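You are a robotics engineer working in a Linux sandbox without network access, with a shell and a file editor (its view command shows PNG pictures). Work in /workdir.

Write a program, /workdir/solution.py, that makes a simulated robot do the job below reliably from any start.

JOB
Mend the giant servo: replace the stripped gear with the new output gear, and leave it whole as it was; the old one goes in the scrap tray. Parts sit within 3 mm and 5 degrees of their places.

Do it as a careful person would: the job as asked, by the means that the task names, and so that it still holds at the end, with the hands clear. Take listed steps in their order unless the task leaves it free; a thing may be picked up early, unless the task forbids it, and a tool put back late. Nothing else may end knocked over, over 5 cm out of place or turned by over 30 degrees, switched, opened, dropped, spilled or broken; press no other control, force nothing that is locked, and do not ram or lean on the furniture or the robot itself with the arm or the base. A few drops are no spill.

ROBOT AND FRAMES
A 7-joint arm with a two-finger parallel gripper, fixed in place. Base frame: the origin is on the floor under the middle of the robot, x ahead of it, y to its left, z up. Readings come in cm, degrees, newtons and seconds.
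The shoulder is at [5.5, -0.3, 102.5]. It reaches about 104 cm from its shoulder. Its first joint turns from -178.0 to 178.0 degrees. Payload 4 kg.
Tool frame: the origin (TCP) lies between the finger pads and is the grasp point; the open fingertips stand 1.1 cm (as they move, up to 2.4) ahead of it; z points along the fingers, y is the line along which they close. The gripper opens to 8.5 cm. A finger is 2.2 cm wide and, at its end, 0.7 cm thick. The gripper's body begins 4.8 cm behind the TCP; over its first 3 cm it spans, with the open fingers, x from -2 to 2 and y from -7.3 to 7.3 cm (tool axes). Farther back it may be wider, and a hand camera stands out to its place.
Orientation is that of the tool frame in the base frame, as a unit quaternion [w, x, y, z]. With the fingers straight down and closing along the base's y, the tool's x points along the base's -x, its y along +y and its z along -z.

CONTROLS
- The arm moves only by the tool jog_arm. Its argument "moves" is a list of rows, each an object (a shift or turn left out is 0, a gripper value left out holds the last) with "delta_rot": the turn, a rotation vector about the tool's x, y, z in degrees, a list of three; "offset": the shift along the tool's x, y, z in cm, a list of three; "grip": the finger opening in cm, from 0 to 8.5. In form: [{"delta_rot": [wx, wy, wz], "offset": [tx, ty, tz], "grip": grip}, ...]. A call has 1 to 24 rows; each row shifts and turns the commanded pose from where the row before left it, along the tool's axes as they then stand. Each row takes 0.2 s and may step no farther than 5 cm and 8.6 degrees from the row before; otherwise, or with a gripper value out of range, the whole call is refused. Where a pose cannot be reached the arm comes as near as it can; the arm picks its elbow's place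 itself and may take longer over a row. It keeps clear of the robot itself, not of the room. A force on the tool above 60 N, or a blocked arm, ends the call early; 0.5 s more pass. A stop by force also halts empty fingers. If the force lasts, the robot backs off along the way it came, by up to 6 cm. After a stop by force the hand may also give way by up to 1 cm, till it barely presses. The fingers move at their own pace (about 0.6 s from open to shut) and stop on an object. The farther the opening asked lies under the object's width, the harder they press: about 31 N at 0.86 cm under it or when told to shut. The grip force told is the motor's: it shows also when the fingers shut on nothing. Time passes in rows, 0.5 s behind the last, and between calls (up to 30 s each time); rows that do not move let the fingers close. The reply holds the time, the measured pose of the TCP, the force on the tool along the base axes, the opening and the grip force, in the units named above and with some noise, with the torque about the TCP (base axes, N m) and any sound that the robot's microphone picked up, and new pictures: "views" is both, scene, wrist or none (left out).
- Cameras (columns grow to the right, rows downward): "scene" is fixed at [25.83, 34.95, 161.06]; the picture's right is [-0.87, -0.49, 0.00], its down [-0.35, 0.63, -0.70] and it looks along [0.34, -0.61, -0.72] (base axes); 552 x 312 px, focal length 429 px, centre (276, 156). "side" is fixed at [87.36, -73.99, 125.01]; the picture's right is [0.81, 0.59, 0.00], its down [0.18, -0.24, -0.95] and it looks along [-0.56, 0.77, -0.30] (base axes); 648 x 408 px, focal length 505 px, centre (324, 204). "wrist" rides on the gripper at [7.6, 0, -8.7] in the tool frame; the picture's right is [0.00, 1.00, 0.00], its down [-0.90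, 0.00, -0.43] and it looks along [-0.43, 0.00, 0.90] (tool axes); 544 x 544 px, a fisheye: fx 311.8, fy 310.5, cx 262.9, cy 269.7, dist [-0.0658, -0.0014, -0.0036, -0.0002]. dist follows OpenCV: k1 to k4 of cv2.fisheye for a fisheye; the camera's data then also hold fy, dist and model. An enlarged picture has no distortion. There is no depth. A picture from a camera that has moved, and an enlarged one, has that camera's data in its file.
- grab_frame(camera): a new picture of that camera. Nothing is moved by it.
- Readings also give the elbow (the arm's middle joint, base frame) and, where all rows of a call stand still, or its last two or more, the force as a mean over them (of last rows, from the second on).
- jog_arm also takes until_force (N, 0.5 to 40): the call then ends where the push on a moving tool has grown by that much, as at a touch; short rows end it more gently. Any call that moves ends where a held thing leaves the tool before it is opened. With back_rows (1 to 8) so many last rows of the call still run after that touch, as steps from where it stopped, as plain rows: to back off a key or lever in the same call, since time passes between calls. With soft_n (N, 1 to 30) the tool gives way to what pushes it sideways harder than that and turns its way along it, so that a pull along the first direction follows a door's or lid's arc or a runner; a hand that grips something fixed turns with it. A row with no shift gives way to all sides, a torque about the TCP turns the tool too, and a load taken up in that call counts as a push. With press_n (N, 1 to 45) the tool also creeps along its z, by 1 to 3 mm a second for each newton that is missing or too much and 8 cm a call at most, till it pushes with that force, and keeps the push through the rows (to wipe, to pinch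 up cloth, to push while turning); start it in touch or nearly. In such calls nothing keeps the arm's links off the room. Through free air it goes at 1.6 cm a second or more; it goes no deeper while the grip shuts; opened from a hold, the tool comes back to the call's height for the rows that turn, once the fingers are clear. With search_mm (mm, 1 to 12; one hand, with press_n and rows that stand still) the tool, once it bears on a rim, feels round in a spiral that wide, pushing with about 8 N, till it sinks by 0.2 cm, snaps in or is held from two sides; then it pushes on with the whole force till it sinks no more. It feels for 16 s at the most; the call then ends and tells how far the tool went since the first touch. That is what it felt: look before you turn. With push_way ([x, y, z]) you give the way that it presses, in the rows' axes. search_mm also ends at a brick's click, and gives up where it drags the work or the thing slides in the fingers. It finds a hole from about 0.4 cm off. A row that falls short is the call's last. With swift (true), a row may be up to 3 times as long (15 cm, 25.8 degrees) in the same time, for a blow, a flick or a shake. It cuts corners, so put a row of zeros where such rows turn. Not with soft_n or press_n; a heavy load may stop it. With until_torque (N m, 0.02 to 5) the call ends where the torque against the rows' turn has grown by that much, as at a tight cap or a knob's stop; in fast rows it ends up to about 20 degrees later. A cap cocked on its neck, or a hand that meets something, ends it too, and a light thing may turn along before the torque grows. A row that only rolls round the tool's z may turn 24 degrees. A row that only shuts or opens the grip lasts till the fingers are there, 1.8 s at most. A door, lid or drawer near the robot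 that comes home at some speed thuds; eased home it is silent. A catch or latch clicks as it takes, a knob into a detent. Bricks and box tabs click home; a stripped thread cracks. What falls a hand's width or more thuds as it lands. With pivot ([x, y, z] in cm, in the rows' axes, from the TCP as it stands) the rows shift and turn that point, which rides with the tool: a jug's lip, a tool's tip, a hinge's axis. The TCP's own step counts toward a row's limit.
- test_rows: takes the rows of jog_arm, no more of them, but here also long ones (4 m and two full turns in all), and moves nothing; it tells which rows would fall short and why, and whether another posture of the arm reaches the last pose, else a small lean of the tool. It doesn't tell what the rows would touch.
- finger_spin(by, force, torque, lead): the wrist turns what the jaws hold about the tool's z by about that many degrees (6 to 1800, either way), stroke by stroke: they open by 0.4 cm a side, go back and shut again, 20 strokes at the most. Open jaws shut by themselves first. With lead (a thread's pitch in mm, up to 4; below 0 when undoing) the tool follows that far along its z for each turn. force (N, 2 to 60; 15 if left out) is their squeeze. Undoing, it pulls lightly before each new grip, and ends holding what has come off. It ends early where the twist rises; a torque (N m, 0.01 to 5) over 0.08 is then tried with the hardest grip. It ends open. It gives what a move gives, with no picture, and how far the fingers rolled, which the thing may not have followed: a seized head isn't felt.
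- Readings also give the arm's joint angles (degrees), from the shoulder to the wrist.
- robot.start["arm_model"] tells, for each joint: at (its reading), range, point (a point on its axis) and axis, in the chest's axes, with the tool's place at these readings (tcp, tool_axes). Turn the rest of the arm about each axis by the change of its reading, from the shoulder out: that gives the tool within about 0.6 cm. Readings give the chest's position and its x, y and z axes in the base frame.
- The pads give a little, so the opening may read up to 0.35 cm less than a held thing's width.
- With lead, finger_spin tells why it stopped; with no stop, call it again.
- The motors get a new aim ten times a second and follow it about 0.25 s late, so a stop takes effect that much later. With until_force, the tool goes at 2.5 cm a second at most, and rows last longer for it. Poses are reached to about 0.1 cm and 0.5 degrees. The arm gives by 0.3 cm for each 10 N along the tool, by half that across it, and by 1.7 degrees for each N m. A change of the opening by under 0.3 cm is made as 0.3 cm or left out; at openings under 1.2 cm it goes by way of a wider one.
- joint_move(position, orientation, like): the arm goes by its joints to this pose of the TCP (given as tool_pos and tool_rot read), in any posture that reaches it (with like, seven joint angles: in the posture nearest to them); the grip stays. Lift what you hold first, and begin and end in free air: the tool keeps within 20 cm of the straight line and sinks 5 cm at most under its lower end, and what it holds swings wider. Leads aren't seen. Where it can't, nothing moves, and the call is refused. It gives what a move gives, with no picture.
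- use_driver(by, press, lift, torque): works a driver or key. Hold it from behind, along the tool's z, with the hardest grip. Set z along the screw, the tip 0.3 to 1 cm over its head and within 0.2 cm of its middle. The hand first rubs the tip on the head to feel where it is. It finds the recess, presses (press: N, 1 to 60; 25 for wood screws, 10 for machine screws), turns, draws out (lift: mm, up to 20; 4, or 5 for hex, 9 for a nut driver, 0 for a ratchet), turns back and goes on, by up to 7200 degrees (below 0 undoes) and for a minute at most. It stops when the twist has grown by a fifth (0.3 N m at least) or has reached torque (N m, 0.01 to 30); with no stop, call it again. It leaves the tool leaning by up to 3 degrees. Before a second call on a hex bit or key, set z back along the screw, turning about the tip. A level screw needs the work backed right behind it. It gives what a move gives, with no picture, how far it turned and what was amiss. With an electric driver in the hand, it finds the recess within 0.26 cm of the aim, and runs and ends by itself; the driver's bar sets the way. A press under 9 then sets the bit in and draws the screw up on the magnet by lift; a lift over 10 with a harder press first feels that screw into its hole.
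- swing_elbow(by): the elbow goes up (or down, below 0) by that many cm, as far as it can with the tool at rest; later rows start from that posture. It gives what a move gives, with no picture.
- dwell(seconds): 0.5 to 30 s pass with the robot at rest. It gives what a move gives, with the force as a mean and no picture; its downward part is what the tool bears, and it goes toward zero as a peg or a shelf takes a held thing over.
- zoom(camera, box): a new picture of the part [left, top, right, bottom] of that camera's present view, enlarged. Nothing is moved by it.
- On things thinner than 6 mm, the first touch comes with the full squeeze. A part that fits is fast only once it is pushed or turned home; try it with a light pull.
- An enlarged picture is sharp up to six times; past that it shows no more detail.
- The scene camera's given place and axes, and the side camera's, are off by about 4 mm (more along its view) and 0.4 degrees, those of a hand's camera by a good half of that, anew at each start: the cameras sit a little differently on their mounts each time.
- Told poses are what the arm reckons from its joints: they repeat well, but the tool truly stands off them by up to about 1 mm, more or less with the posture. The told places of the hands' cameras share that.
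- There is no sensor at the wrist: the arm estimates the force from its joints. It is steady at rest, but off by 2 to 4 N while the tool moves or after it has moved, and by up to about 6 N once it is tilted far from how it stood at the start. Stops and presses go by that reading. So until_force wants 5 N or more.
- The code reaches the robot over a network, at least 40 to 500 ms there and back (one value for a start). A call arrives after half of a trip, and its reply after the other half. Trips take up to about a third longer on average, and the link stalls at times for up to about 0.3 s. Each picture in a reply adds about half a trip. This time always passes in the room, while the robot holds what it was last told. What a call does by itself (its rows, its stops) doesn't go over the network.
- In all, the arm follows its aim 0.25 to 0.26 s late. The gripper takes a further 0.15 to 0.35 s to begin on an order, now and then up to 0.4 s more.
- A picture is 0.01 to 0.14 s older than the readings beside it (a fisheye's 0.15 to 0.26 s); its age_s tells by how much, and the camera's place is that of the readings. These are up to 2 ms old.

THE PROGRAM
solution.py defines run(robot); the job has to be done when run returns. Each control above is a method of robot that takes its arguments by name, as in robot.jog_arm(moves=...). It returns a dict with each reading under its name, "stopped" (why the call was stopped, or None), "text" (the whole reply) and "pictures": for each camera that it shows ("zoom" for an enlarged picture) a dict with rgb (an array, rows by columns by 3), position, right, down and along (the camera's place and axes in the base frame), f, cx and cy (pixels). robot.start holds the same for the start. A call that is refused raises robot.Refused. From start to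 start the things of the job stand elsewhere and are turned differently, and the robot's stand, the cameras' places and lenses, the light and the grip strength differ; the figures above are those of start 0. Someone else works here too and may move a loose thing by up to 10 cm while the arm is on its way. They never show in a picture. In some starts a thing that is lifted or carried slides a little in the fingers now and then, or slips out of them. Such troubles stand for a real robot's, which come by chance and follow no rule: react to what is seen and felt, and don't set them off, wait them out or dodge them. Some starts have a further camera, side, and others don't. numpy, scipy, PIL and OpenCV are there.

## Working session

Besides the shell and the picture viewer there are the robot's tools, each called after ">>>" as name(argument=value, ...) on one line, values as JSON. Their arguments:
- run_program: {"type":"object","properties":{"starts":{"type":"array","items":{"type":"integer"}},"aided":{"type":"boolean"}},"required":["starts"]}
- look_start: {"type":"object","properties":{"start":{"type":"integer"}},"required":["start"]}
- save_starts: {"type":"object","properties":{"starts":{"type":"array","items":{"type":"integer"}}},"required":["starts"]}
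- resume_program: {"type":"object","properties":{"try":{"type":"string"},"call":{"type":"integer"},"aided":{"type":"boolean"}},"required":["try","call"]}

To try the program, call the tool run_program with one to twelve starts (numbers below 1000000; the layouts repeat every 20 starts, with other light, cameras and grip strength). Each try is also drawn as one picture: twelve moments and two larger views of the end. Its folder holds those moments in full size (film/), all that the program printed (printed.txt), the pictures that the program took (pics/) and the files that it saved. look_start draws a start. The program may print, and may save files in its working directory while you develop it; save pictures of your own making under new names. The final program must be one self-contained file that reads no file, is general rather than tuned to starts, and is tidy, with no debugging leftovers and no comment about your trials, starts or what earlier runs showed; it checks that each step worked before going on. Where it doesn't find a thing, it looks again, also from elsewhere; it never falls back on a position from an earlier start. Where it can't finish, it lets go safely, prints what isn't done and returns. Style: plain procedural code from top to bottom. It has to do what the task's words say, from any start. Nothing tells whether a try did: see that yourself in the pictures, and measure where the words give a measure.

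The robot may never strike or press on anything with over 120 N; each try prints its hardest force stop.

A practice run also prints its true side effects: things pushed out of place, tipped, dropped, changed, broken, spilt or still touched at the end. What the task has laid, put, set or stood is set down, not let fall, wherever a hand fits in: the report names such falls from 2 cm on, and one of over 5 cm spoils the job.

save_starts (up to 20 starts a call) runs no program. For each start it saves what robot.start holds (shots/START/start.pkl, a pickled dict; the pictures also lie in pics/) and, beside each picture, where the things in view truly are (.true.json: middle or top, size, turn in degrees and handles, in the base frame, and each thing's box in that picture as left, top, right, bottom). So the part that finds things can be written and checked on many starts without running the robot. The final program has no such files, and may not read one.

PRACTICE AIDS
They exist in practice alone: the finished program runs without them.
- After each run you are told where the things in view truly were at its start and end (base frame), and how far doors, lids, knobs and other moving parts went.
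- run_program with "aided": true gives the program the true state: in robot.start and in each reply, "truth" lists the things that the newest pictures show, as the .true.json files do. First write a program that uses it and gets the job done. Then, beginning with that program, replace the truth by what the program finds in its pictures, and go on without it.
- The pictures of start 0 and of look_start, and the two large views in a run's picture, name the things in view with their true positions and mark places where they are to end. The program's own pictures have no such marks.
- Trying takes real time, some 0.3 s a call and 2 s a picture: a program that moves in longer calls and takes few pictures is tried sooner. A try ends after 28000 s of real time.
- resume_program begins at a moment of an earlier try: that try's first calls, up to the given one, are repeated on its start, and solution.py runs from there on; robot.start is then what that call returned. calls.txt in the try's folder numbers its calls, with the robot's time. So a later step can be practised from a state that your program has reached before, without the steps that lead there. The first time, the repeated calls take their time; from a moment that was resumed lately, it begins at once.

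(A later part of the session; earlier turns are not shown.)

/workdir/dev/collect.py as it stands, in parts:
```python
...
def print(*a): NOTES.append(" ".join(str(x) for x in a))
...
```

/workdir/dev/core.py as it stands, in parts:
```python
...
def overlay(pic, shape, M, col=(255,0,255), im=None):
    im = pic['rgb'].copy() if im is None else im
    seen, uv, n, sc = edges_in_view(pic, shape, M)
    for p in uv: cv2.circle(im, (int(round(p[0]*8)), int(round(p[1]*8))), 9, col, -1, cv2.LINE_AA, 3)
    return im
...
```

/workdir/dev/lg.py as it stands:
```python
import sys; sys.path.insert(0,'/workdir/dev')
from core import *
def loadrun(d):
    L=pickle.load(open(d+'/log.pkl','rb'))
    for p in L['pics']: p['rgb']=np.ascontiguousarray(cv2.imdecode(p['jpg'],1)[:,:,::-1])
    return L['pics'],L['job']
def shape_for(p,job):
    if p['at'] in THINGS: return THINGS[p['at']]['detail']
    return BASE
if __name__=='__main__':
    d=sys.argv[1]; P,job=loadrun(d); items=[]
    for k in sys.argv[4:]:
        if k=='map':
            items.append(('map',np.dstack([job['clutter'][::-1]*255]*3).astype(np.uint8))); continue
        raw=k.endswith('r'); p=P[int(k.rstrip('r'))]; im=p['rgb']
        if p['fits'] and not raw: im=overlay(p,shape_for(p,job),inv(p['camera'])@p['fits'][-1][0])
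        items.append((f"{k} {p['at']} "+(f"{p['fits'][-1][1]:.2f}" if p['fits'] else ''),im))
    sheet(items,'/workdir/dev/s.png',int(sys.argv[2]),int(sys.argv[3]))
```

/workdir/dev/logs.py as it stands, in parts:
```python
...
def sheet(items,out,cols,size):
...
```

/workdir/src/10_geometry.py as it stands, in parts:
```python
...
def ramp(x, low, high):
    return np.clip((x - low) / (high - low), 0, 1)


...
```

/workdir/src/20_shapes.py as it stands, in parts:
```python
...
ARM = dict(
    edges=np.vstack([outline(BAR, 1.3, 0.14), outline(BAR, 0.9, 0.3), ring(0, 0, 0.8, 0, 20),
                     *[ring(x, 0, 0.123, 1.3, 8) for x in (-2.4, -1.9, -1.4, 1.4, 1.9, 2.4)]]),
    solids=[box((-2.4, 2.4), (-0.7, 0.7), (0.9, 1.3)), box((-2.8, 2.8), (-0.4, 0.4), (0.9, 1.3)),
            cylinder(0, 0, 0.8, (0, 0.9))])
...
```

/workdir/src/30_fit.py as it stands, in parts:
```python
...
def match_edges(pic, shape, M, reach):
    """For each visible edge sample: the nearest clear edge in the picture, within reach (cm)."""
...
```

View /workdir/dev/s.png

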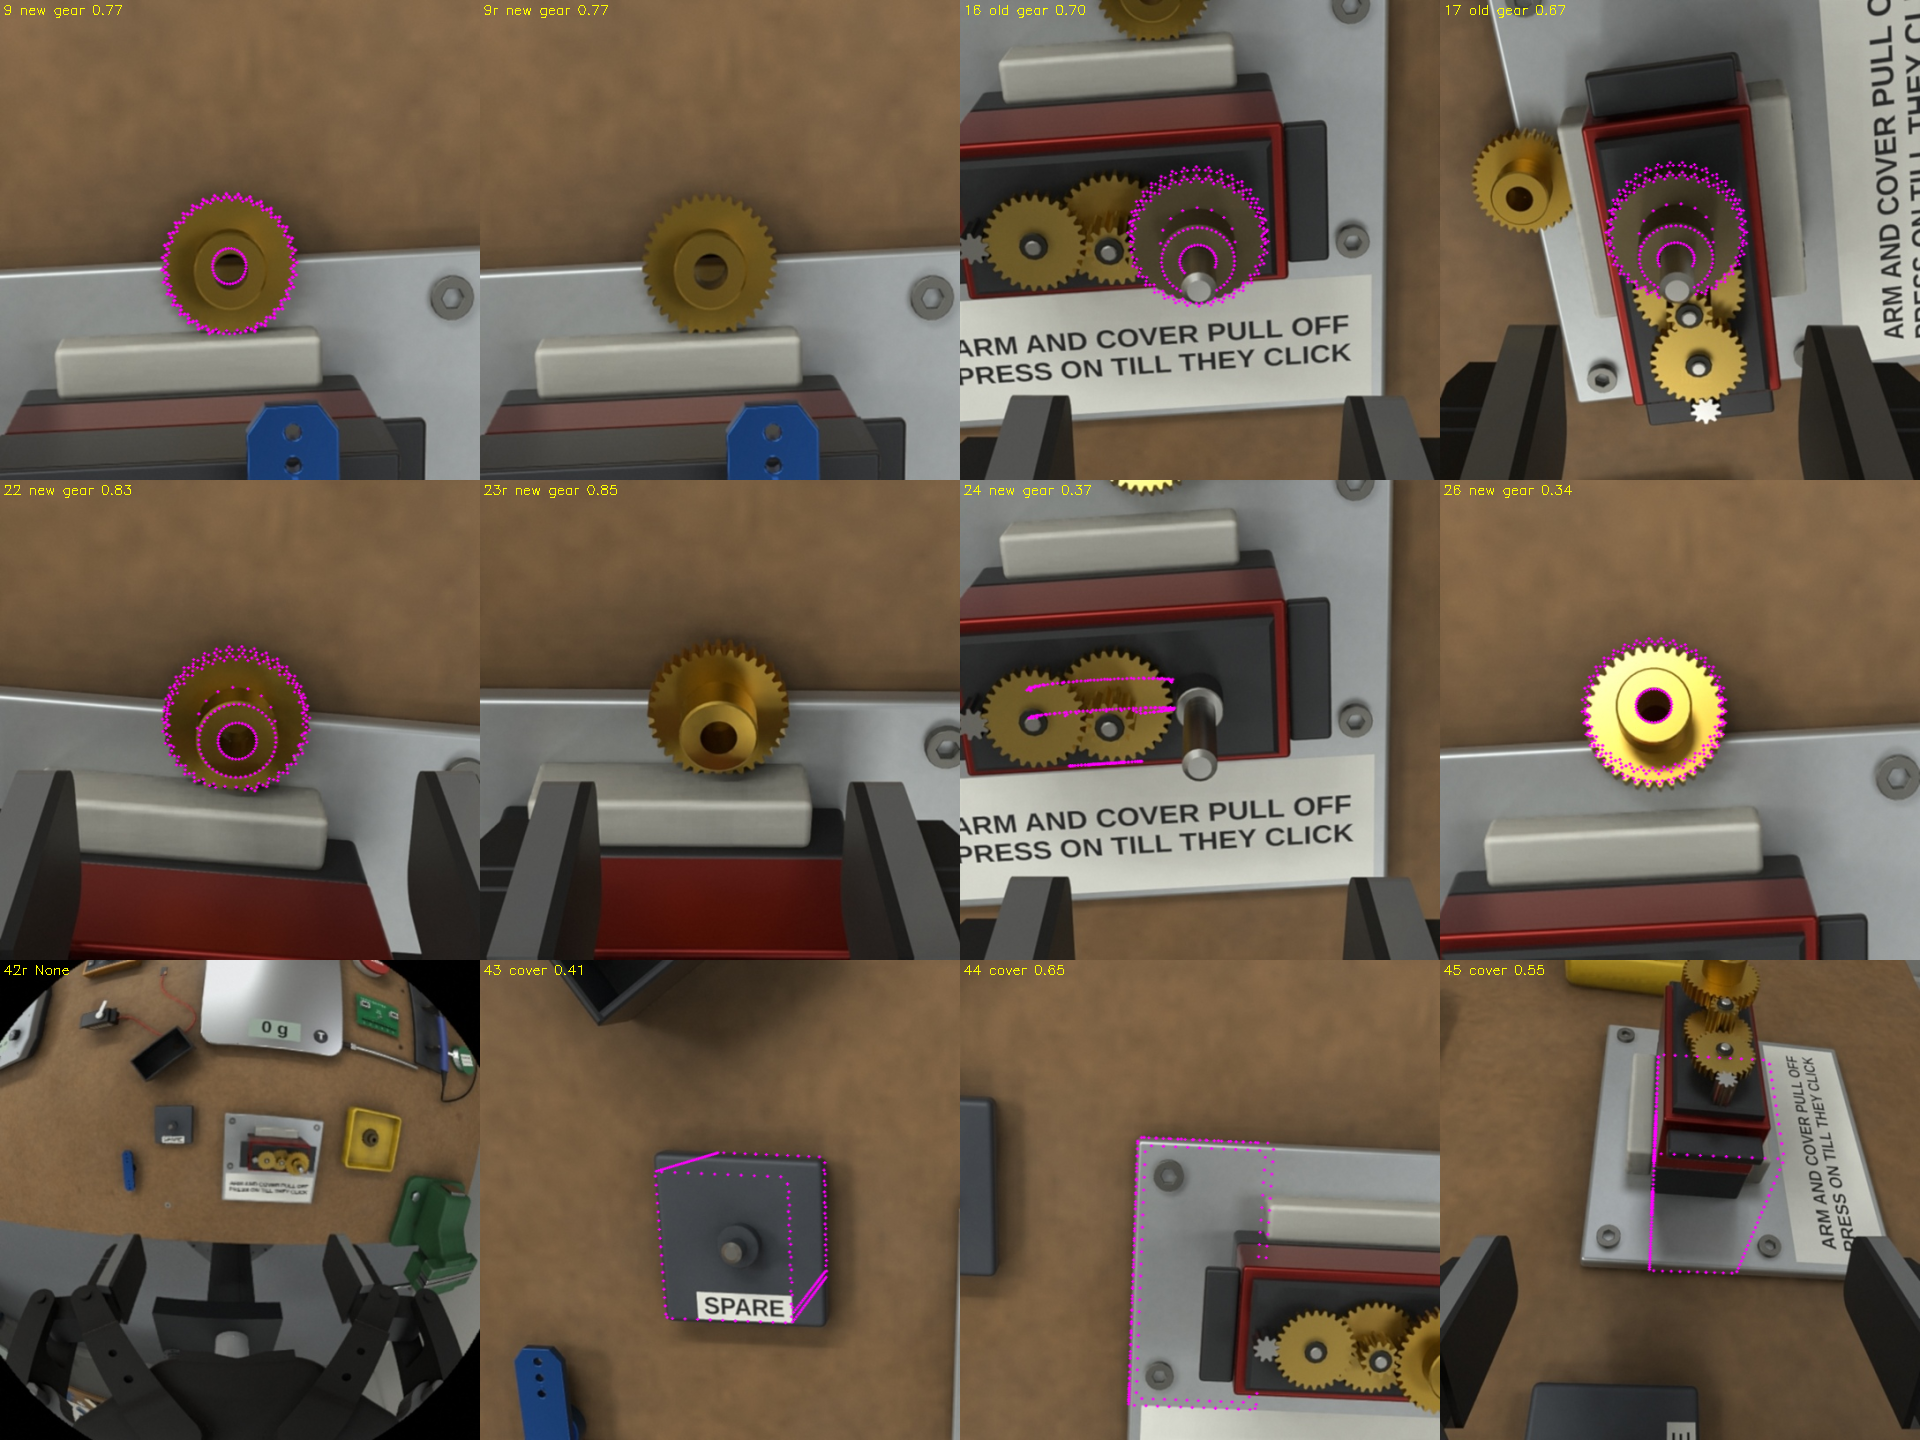

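```bash
cd /workdir && cut -c1-230 runs/010_start7/notes.txt | sed -n '/^fit new gear/,/^fit cover/p' | head -24; grep -n "grip True" runs/010_start7/notes.txt | tail -3 | cut -c1-170;  python3 - <<'E'
import sys; sys.path.insert(0,'/workdir/dev')
from lg import *
items=[]
for d,ks in (('runs/010_start16',[11]),('runs/010_start7',[49,50,9,19,20,21,22])):
    P,job=loadrun(d)
    for k in ks:
        p=P[k]; items.append((f"{k} {p['at']} {p['fits'][-1][1]:.2f}" if p['fits'] else str(k),overlay(p,shape_for(p,job),inv(p['camera'])@p['fits'][-1][0]) if p['fits'] else p['rgb']))
sheet(items,'dev/s.png',4,480)
E
```

```text
fit new gear #79 t152.1
  pick_up new gear #79 t152.1
    plan_grip new gear w2.6 lean 55 post [70.0, 49.0, 99.0, 119.0]
    examine new gear p19 share 0.30/0.70 fill 0.85 [48.36, -48.0, 87.29] h24.1 t121.8 TRUE d[0.04, -0.02, 0.03] dyaw-123 tilt122
  grip True p20 share 0.71/0.71 H [-0.46, 0.03, 1.52] z[-0.92, -0.01, -0.4] TRUE d[0.0, -0.02, 0.06] dyaw-124 tilt121
  put_on  #89 t175.2
  -> put_on False
  set_aside  #89 t175.2
    plan_release S[5.7, 8.5, 0.0] z 88.62 tilt 20 lean 46
    grip True p21 share 0.49/0.75 H [-0.64, -0.07, 1.51] z[-0.92, -0.01, -0.4] TRUE d[0.15, -0.08, 0.11] dyaw123 tilt20
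    plan_release S[5.7, 8.5, 0.0] z 88.61 tilt 20 lean 46
    #98 t204.0 [40.13, -46.05, 88.46] F [-1.8, 0.1, -0.5] gap 2.38  TOUCH 
  examine new gear p22 share 0.44/0.44 fill 0.00 NONE at [41.6, -45.6, 87.9]
  pick_up new gear #101 t207.1
    find new gear #101 t207.1
      #104 t215.6 [39.55, -46.19, 105.84] F [1.4, -3.0, -2.1] gap 8.53   ['out of reach, approached as far as the arm can: row 14 (row 14: joint 6 at its end (1 is at the shoulder); short by 0.3 cm and 3.0 degrees)']
      TRAVEL FAILED [4.72, 51.35] joints [-65.1, 54.9, -22.8, 21.9, 3.2, 117.4, -48.9] post [69.0, 0.0, 101.0, 0.0]
      examine new gear p24 share 0.38/0.87 fill 0.97 [41.49, -45.76, 86.07] h27.6 t0.5 TRUE d[-0.01, 0.03, 0.07] dyaw114 tilt0
    plan_grip new gear w1.35 lean 0 post [61.0, 0.0, 67.0, -40.0]
    examine new gear p25 share 0.87/0.87 fill 0.97 [41.51, -45.78, 86.01] h27.5 t0.4 TRUE d[0.01, 0.02, 0.01] dyaw114 tilt0
  grip True p26 share 0.87/0.87 H [-0.01, 0.01, 3.01] z[-0.0, -0.01, -1.0] TRUE d[0.02, 0.06, 0.07] dyaw114 tilt0
  put_on  #116 t232.6
    grip True p27 share 0.85/0.85 H [-0.03, 0.01, 3.04] z[-0.01, 0.01, -1.0] TRUE d[-0.02, 0.08, -0.01] dyaw123 tilt0
    servo p28 share 0.92/0.92 shaft [-0.03, 0.04, 0.03]
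105:  grip True p46 share 0.67/0.72 H [1.55, 0.05, 2.77] z[-0.0, 0.0, -1.0] TRUE d[-0.15, -0.09, -0.19] dyaw-0 tilt0
107:    grip True p47 share 0.64/0.70 H [1.49, 0.03, 2.73] z[0.0, -0.0, -1.0] TRUE d[-0.13, -0.18, -0.17] dyaw-0 tilt2
109:    grip True p49 share 0.64/0.65 H [1.74, 0.04, 2.94] z[-0.14, 0.0, -0.99] TRUE d[-0.0, -0.07, -0.34] dyaw1 tilt2
```

View /workdir/dev/s.png

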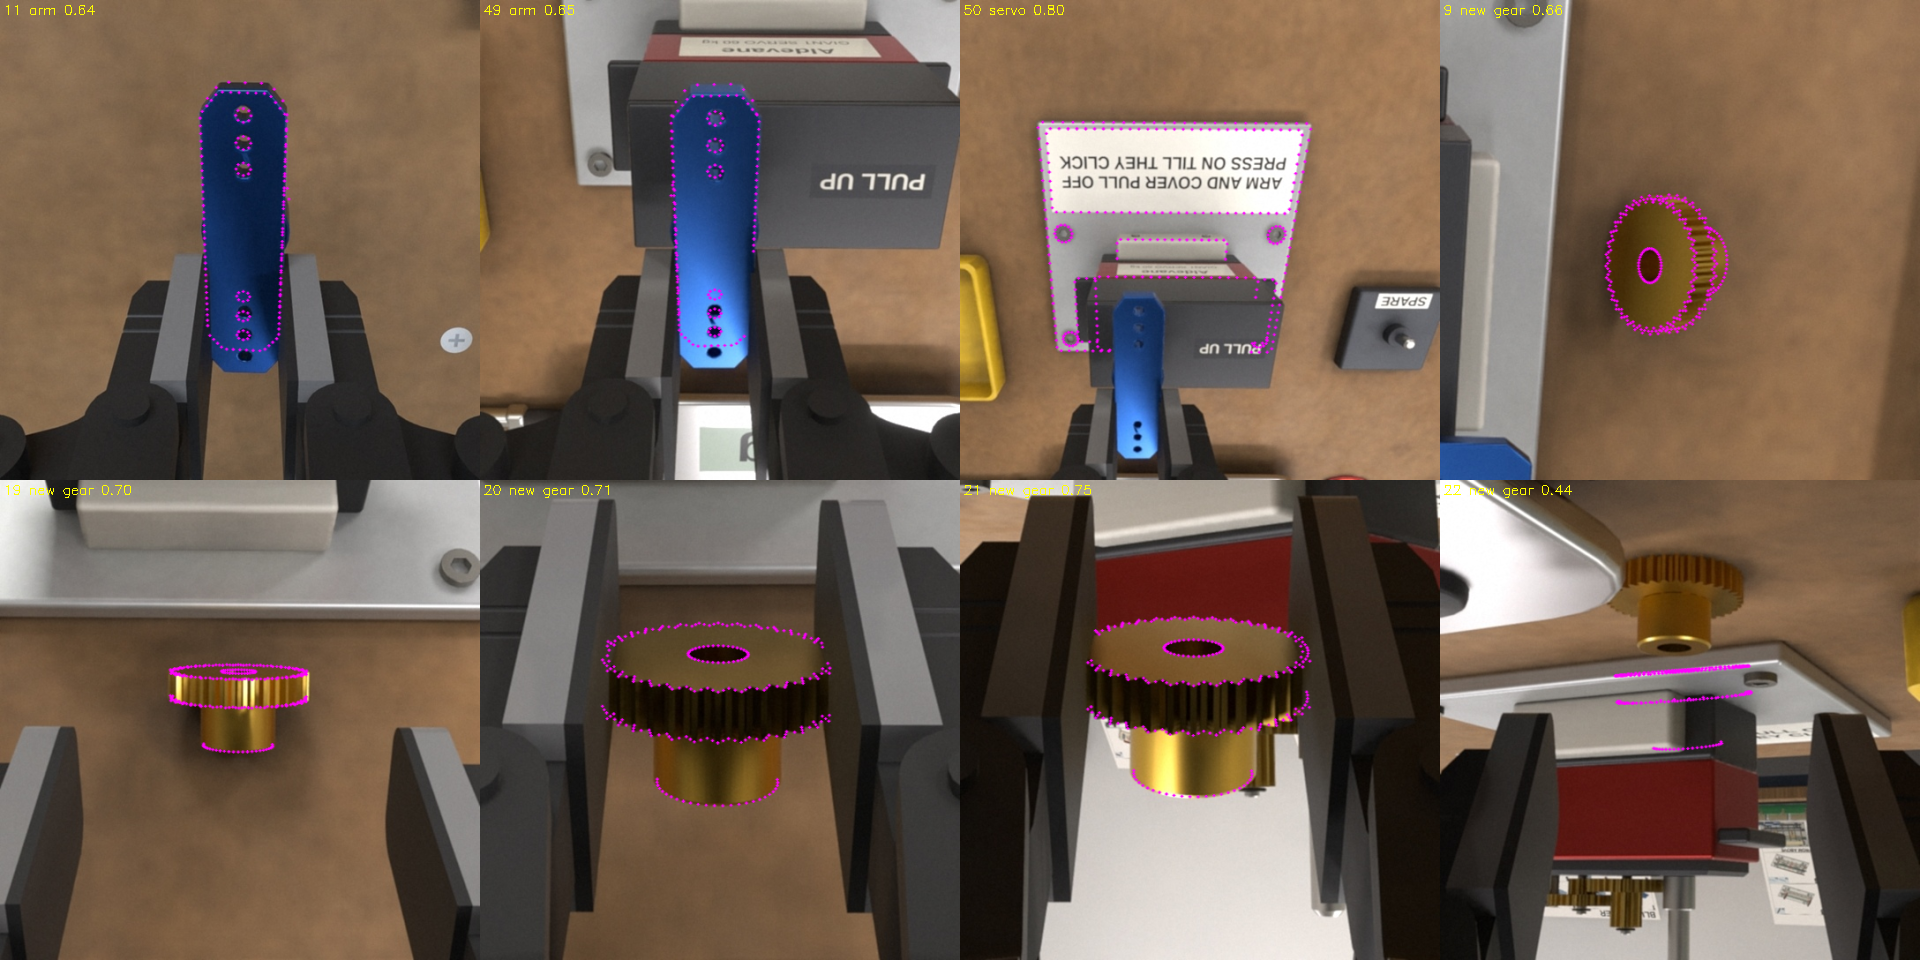

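```bash
cd /workdir && cat >> dev/lg.py <<'E'
def hitmap(p,shape,X,scale=2,crop=None):
    seen,pts,normal,off,st,sc=match_edges(p,shape,inv(p['camera'])@X,0.03)
    uv=pts-off[:,None]*normal
    hits=ramp(st,0.05,0.35)*(np.abs(off)<max(1.0,0.015*sc))
    im=cv2.resize((255*(p['rgb']/255.)**0.6).astype(np.uint8),None,fx=scale,fy=scale,interpolation=cv2.INTER_CUBIC)
    for q,h in zip(uv,hits): cv2.circle(im,(int((q[0]+.5)*scale),int((q[1]+.5)*scale)),2,(int(255*(1-h)),int(255*h),0),-1)
    c=uv.mean(0)*scale; r=int(np.abs(uv*scale-c).max()+25); x0,y0=max(0,int(c[0]-r)),max(0,int(c[1]-r))
    return im[y0:y0+2*r,x0:x0+2*r]
E
python3 - <<'E'
import sys; sys.path.insert(0,'/workdir/dev')
from lg import *
items=[]
for d,ks in (('runs/010_start16',[11]),('runs/010_start7',[47,49])):
    P,job=loadrun(d)
    for k in ks:
        p=P[k]; X,s=p['fits'][0]; print(p['rgb'].shape,[round(f[1],2) for f in p['fits']],np.round(inv(p['tool'])@X,2)[:3].tolist())
        items.append((f"{k} {s:.2f}",hitmap(p,ARM,X)))
sheet(items,'dev/s.png',3,660)
E
```

```text
(544, 544, 3) [np.float64(0.63), np.float64(0.63), np.float64(0.63), np.float64(0.63), np.float64(0.64)] [[1.0, -0.0, 0.03, 1.46], [-0.0, -1.0, -0.04, 0.05], [0.03, 0.04, -1.0, 2.99]]
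(544, 544, 3) [np.float64(0.64), np.float64(0.68), np.float64(0.65), np.float64(0.67), np.float64(0.7)] [[-1.0, 0.0, -0.01, 1.46], [0.0, 1.0, 0.02, 0.01], [0.01, 0.02, -1.0, 2.75]]
(544, 544, 3) [np.float64(0.64), np.float64(0.64), np.float64(0.66), np.float64(0.64), np.float64(0.65)] [[-1.0, 0.0, -0.01, 1.49], [0.0, 1.0, 0.0, 0.03], [0.01, 0.0, -1.0, 2.79]]
```

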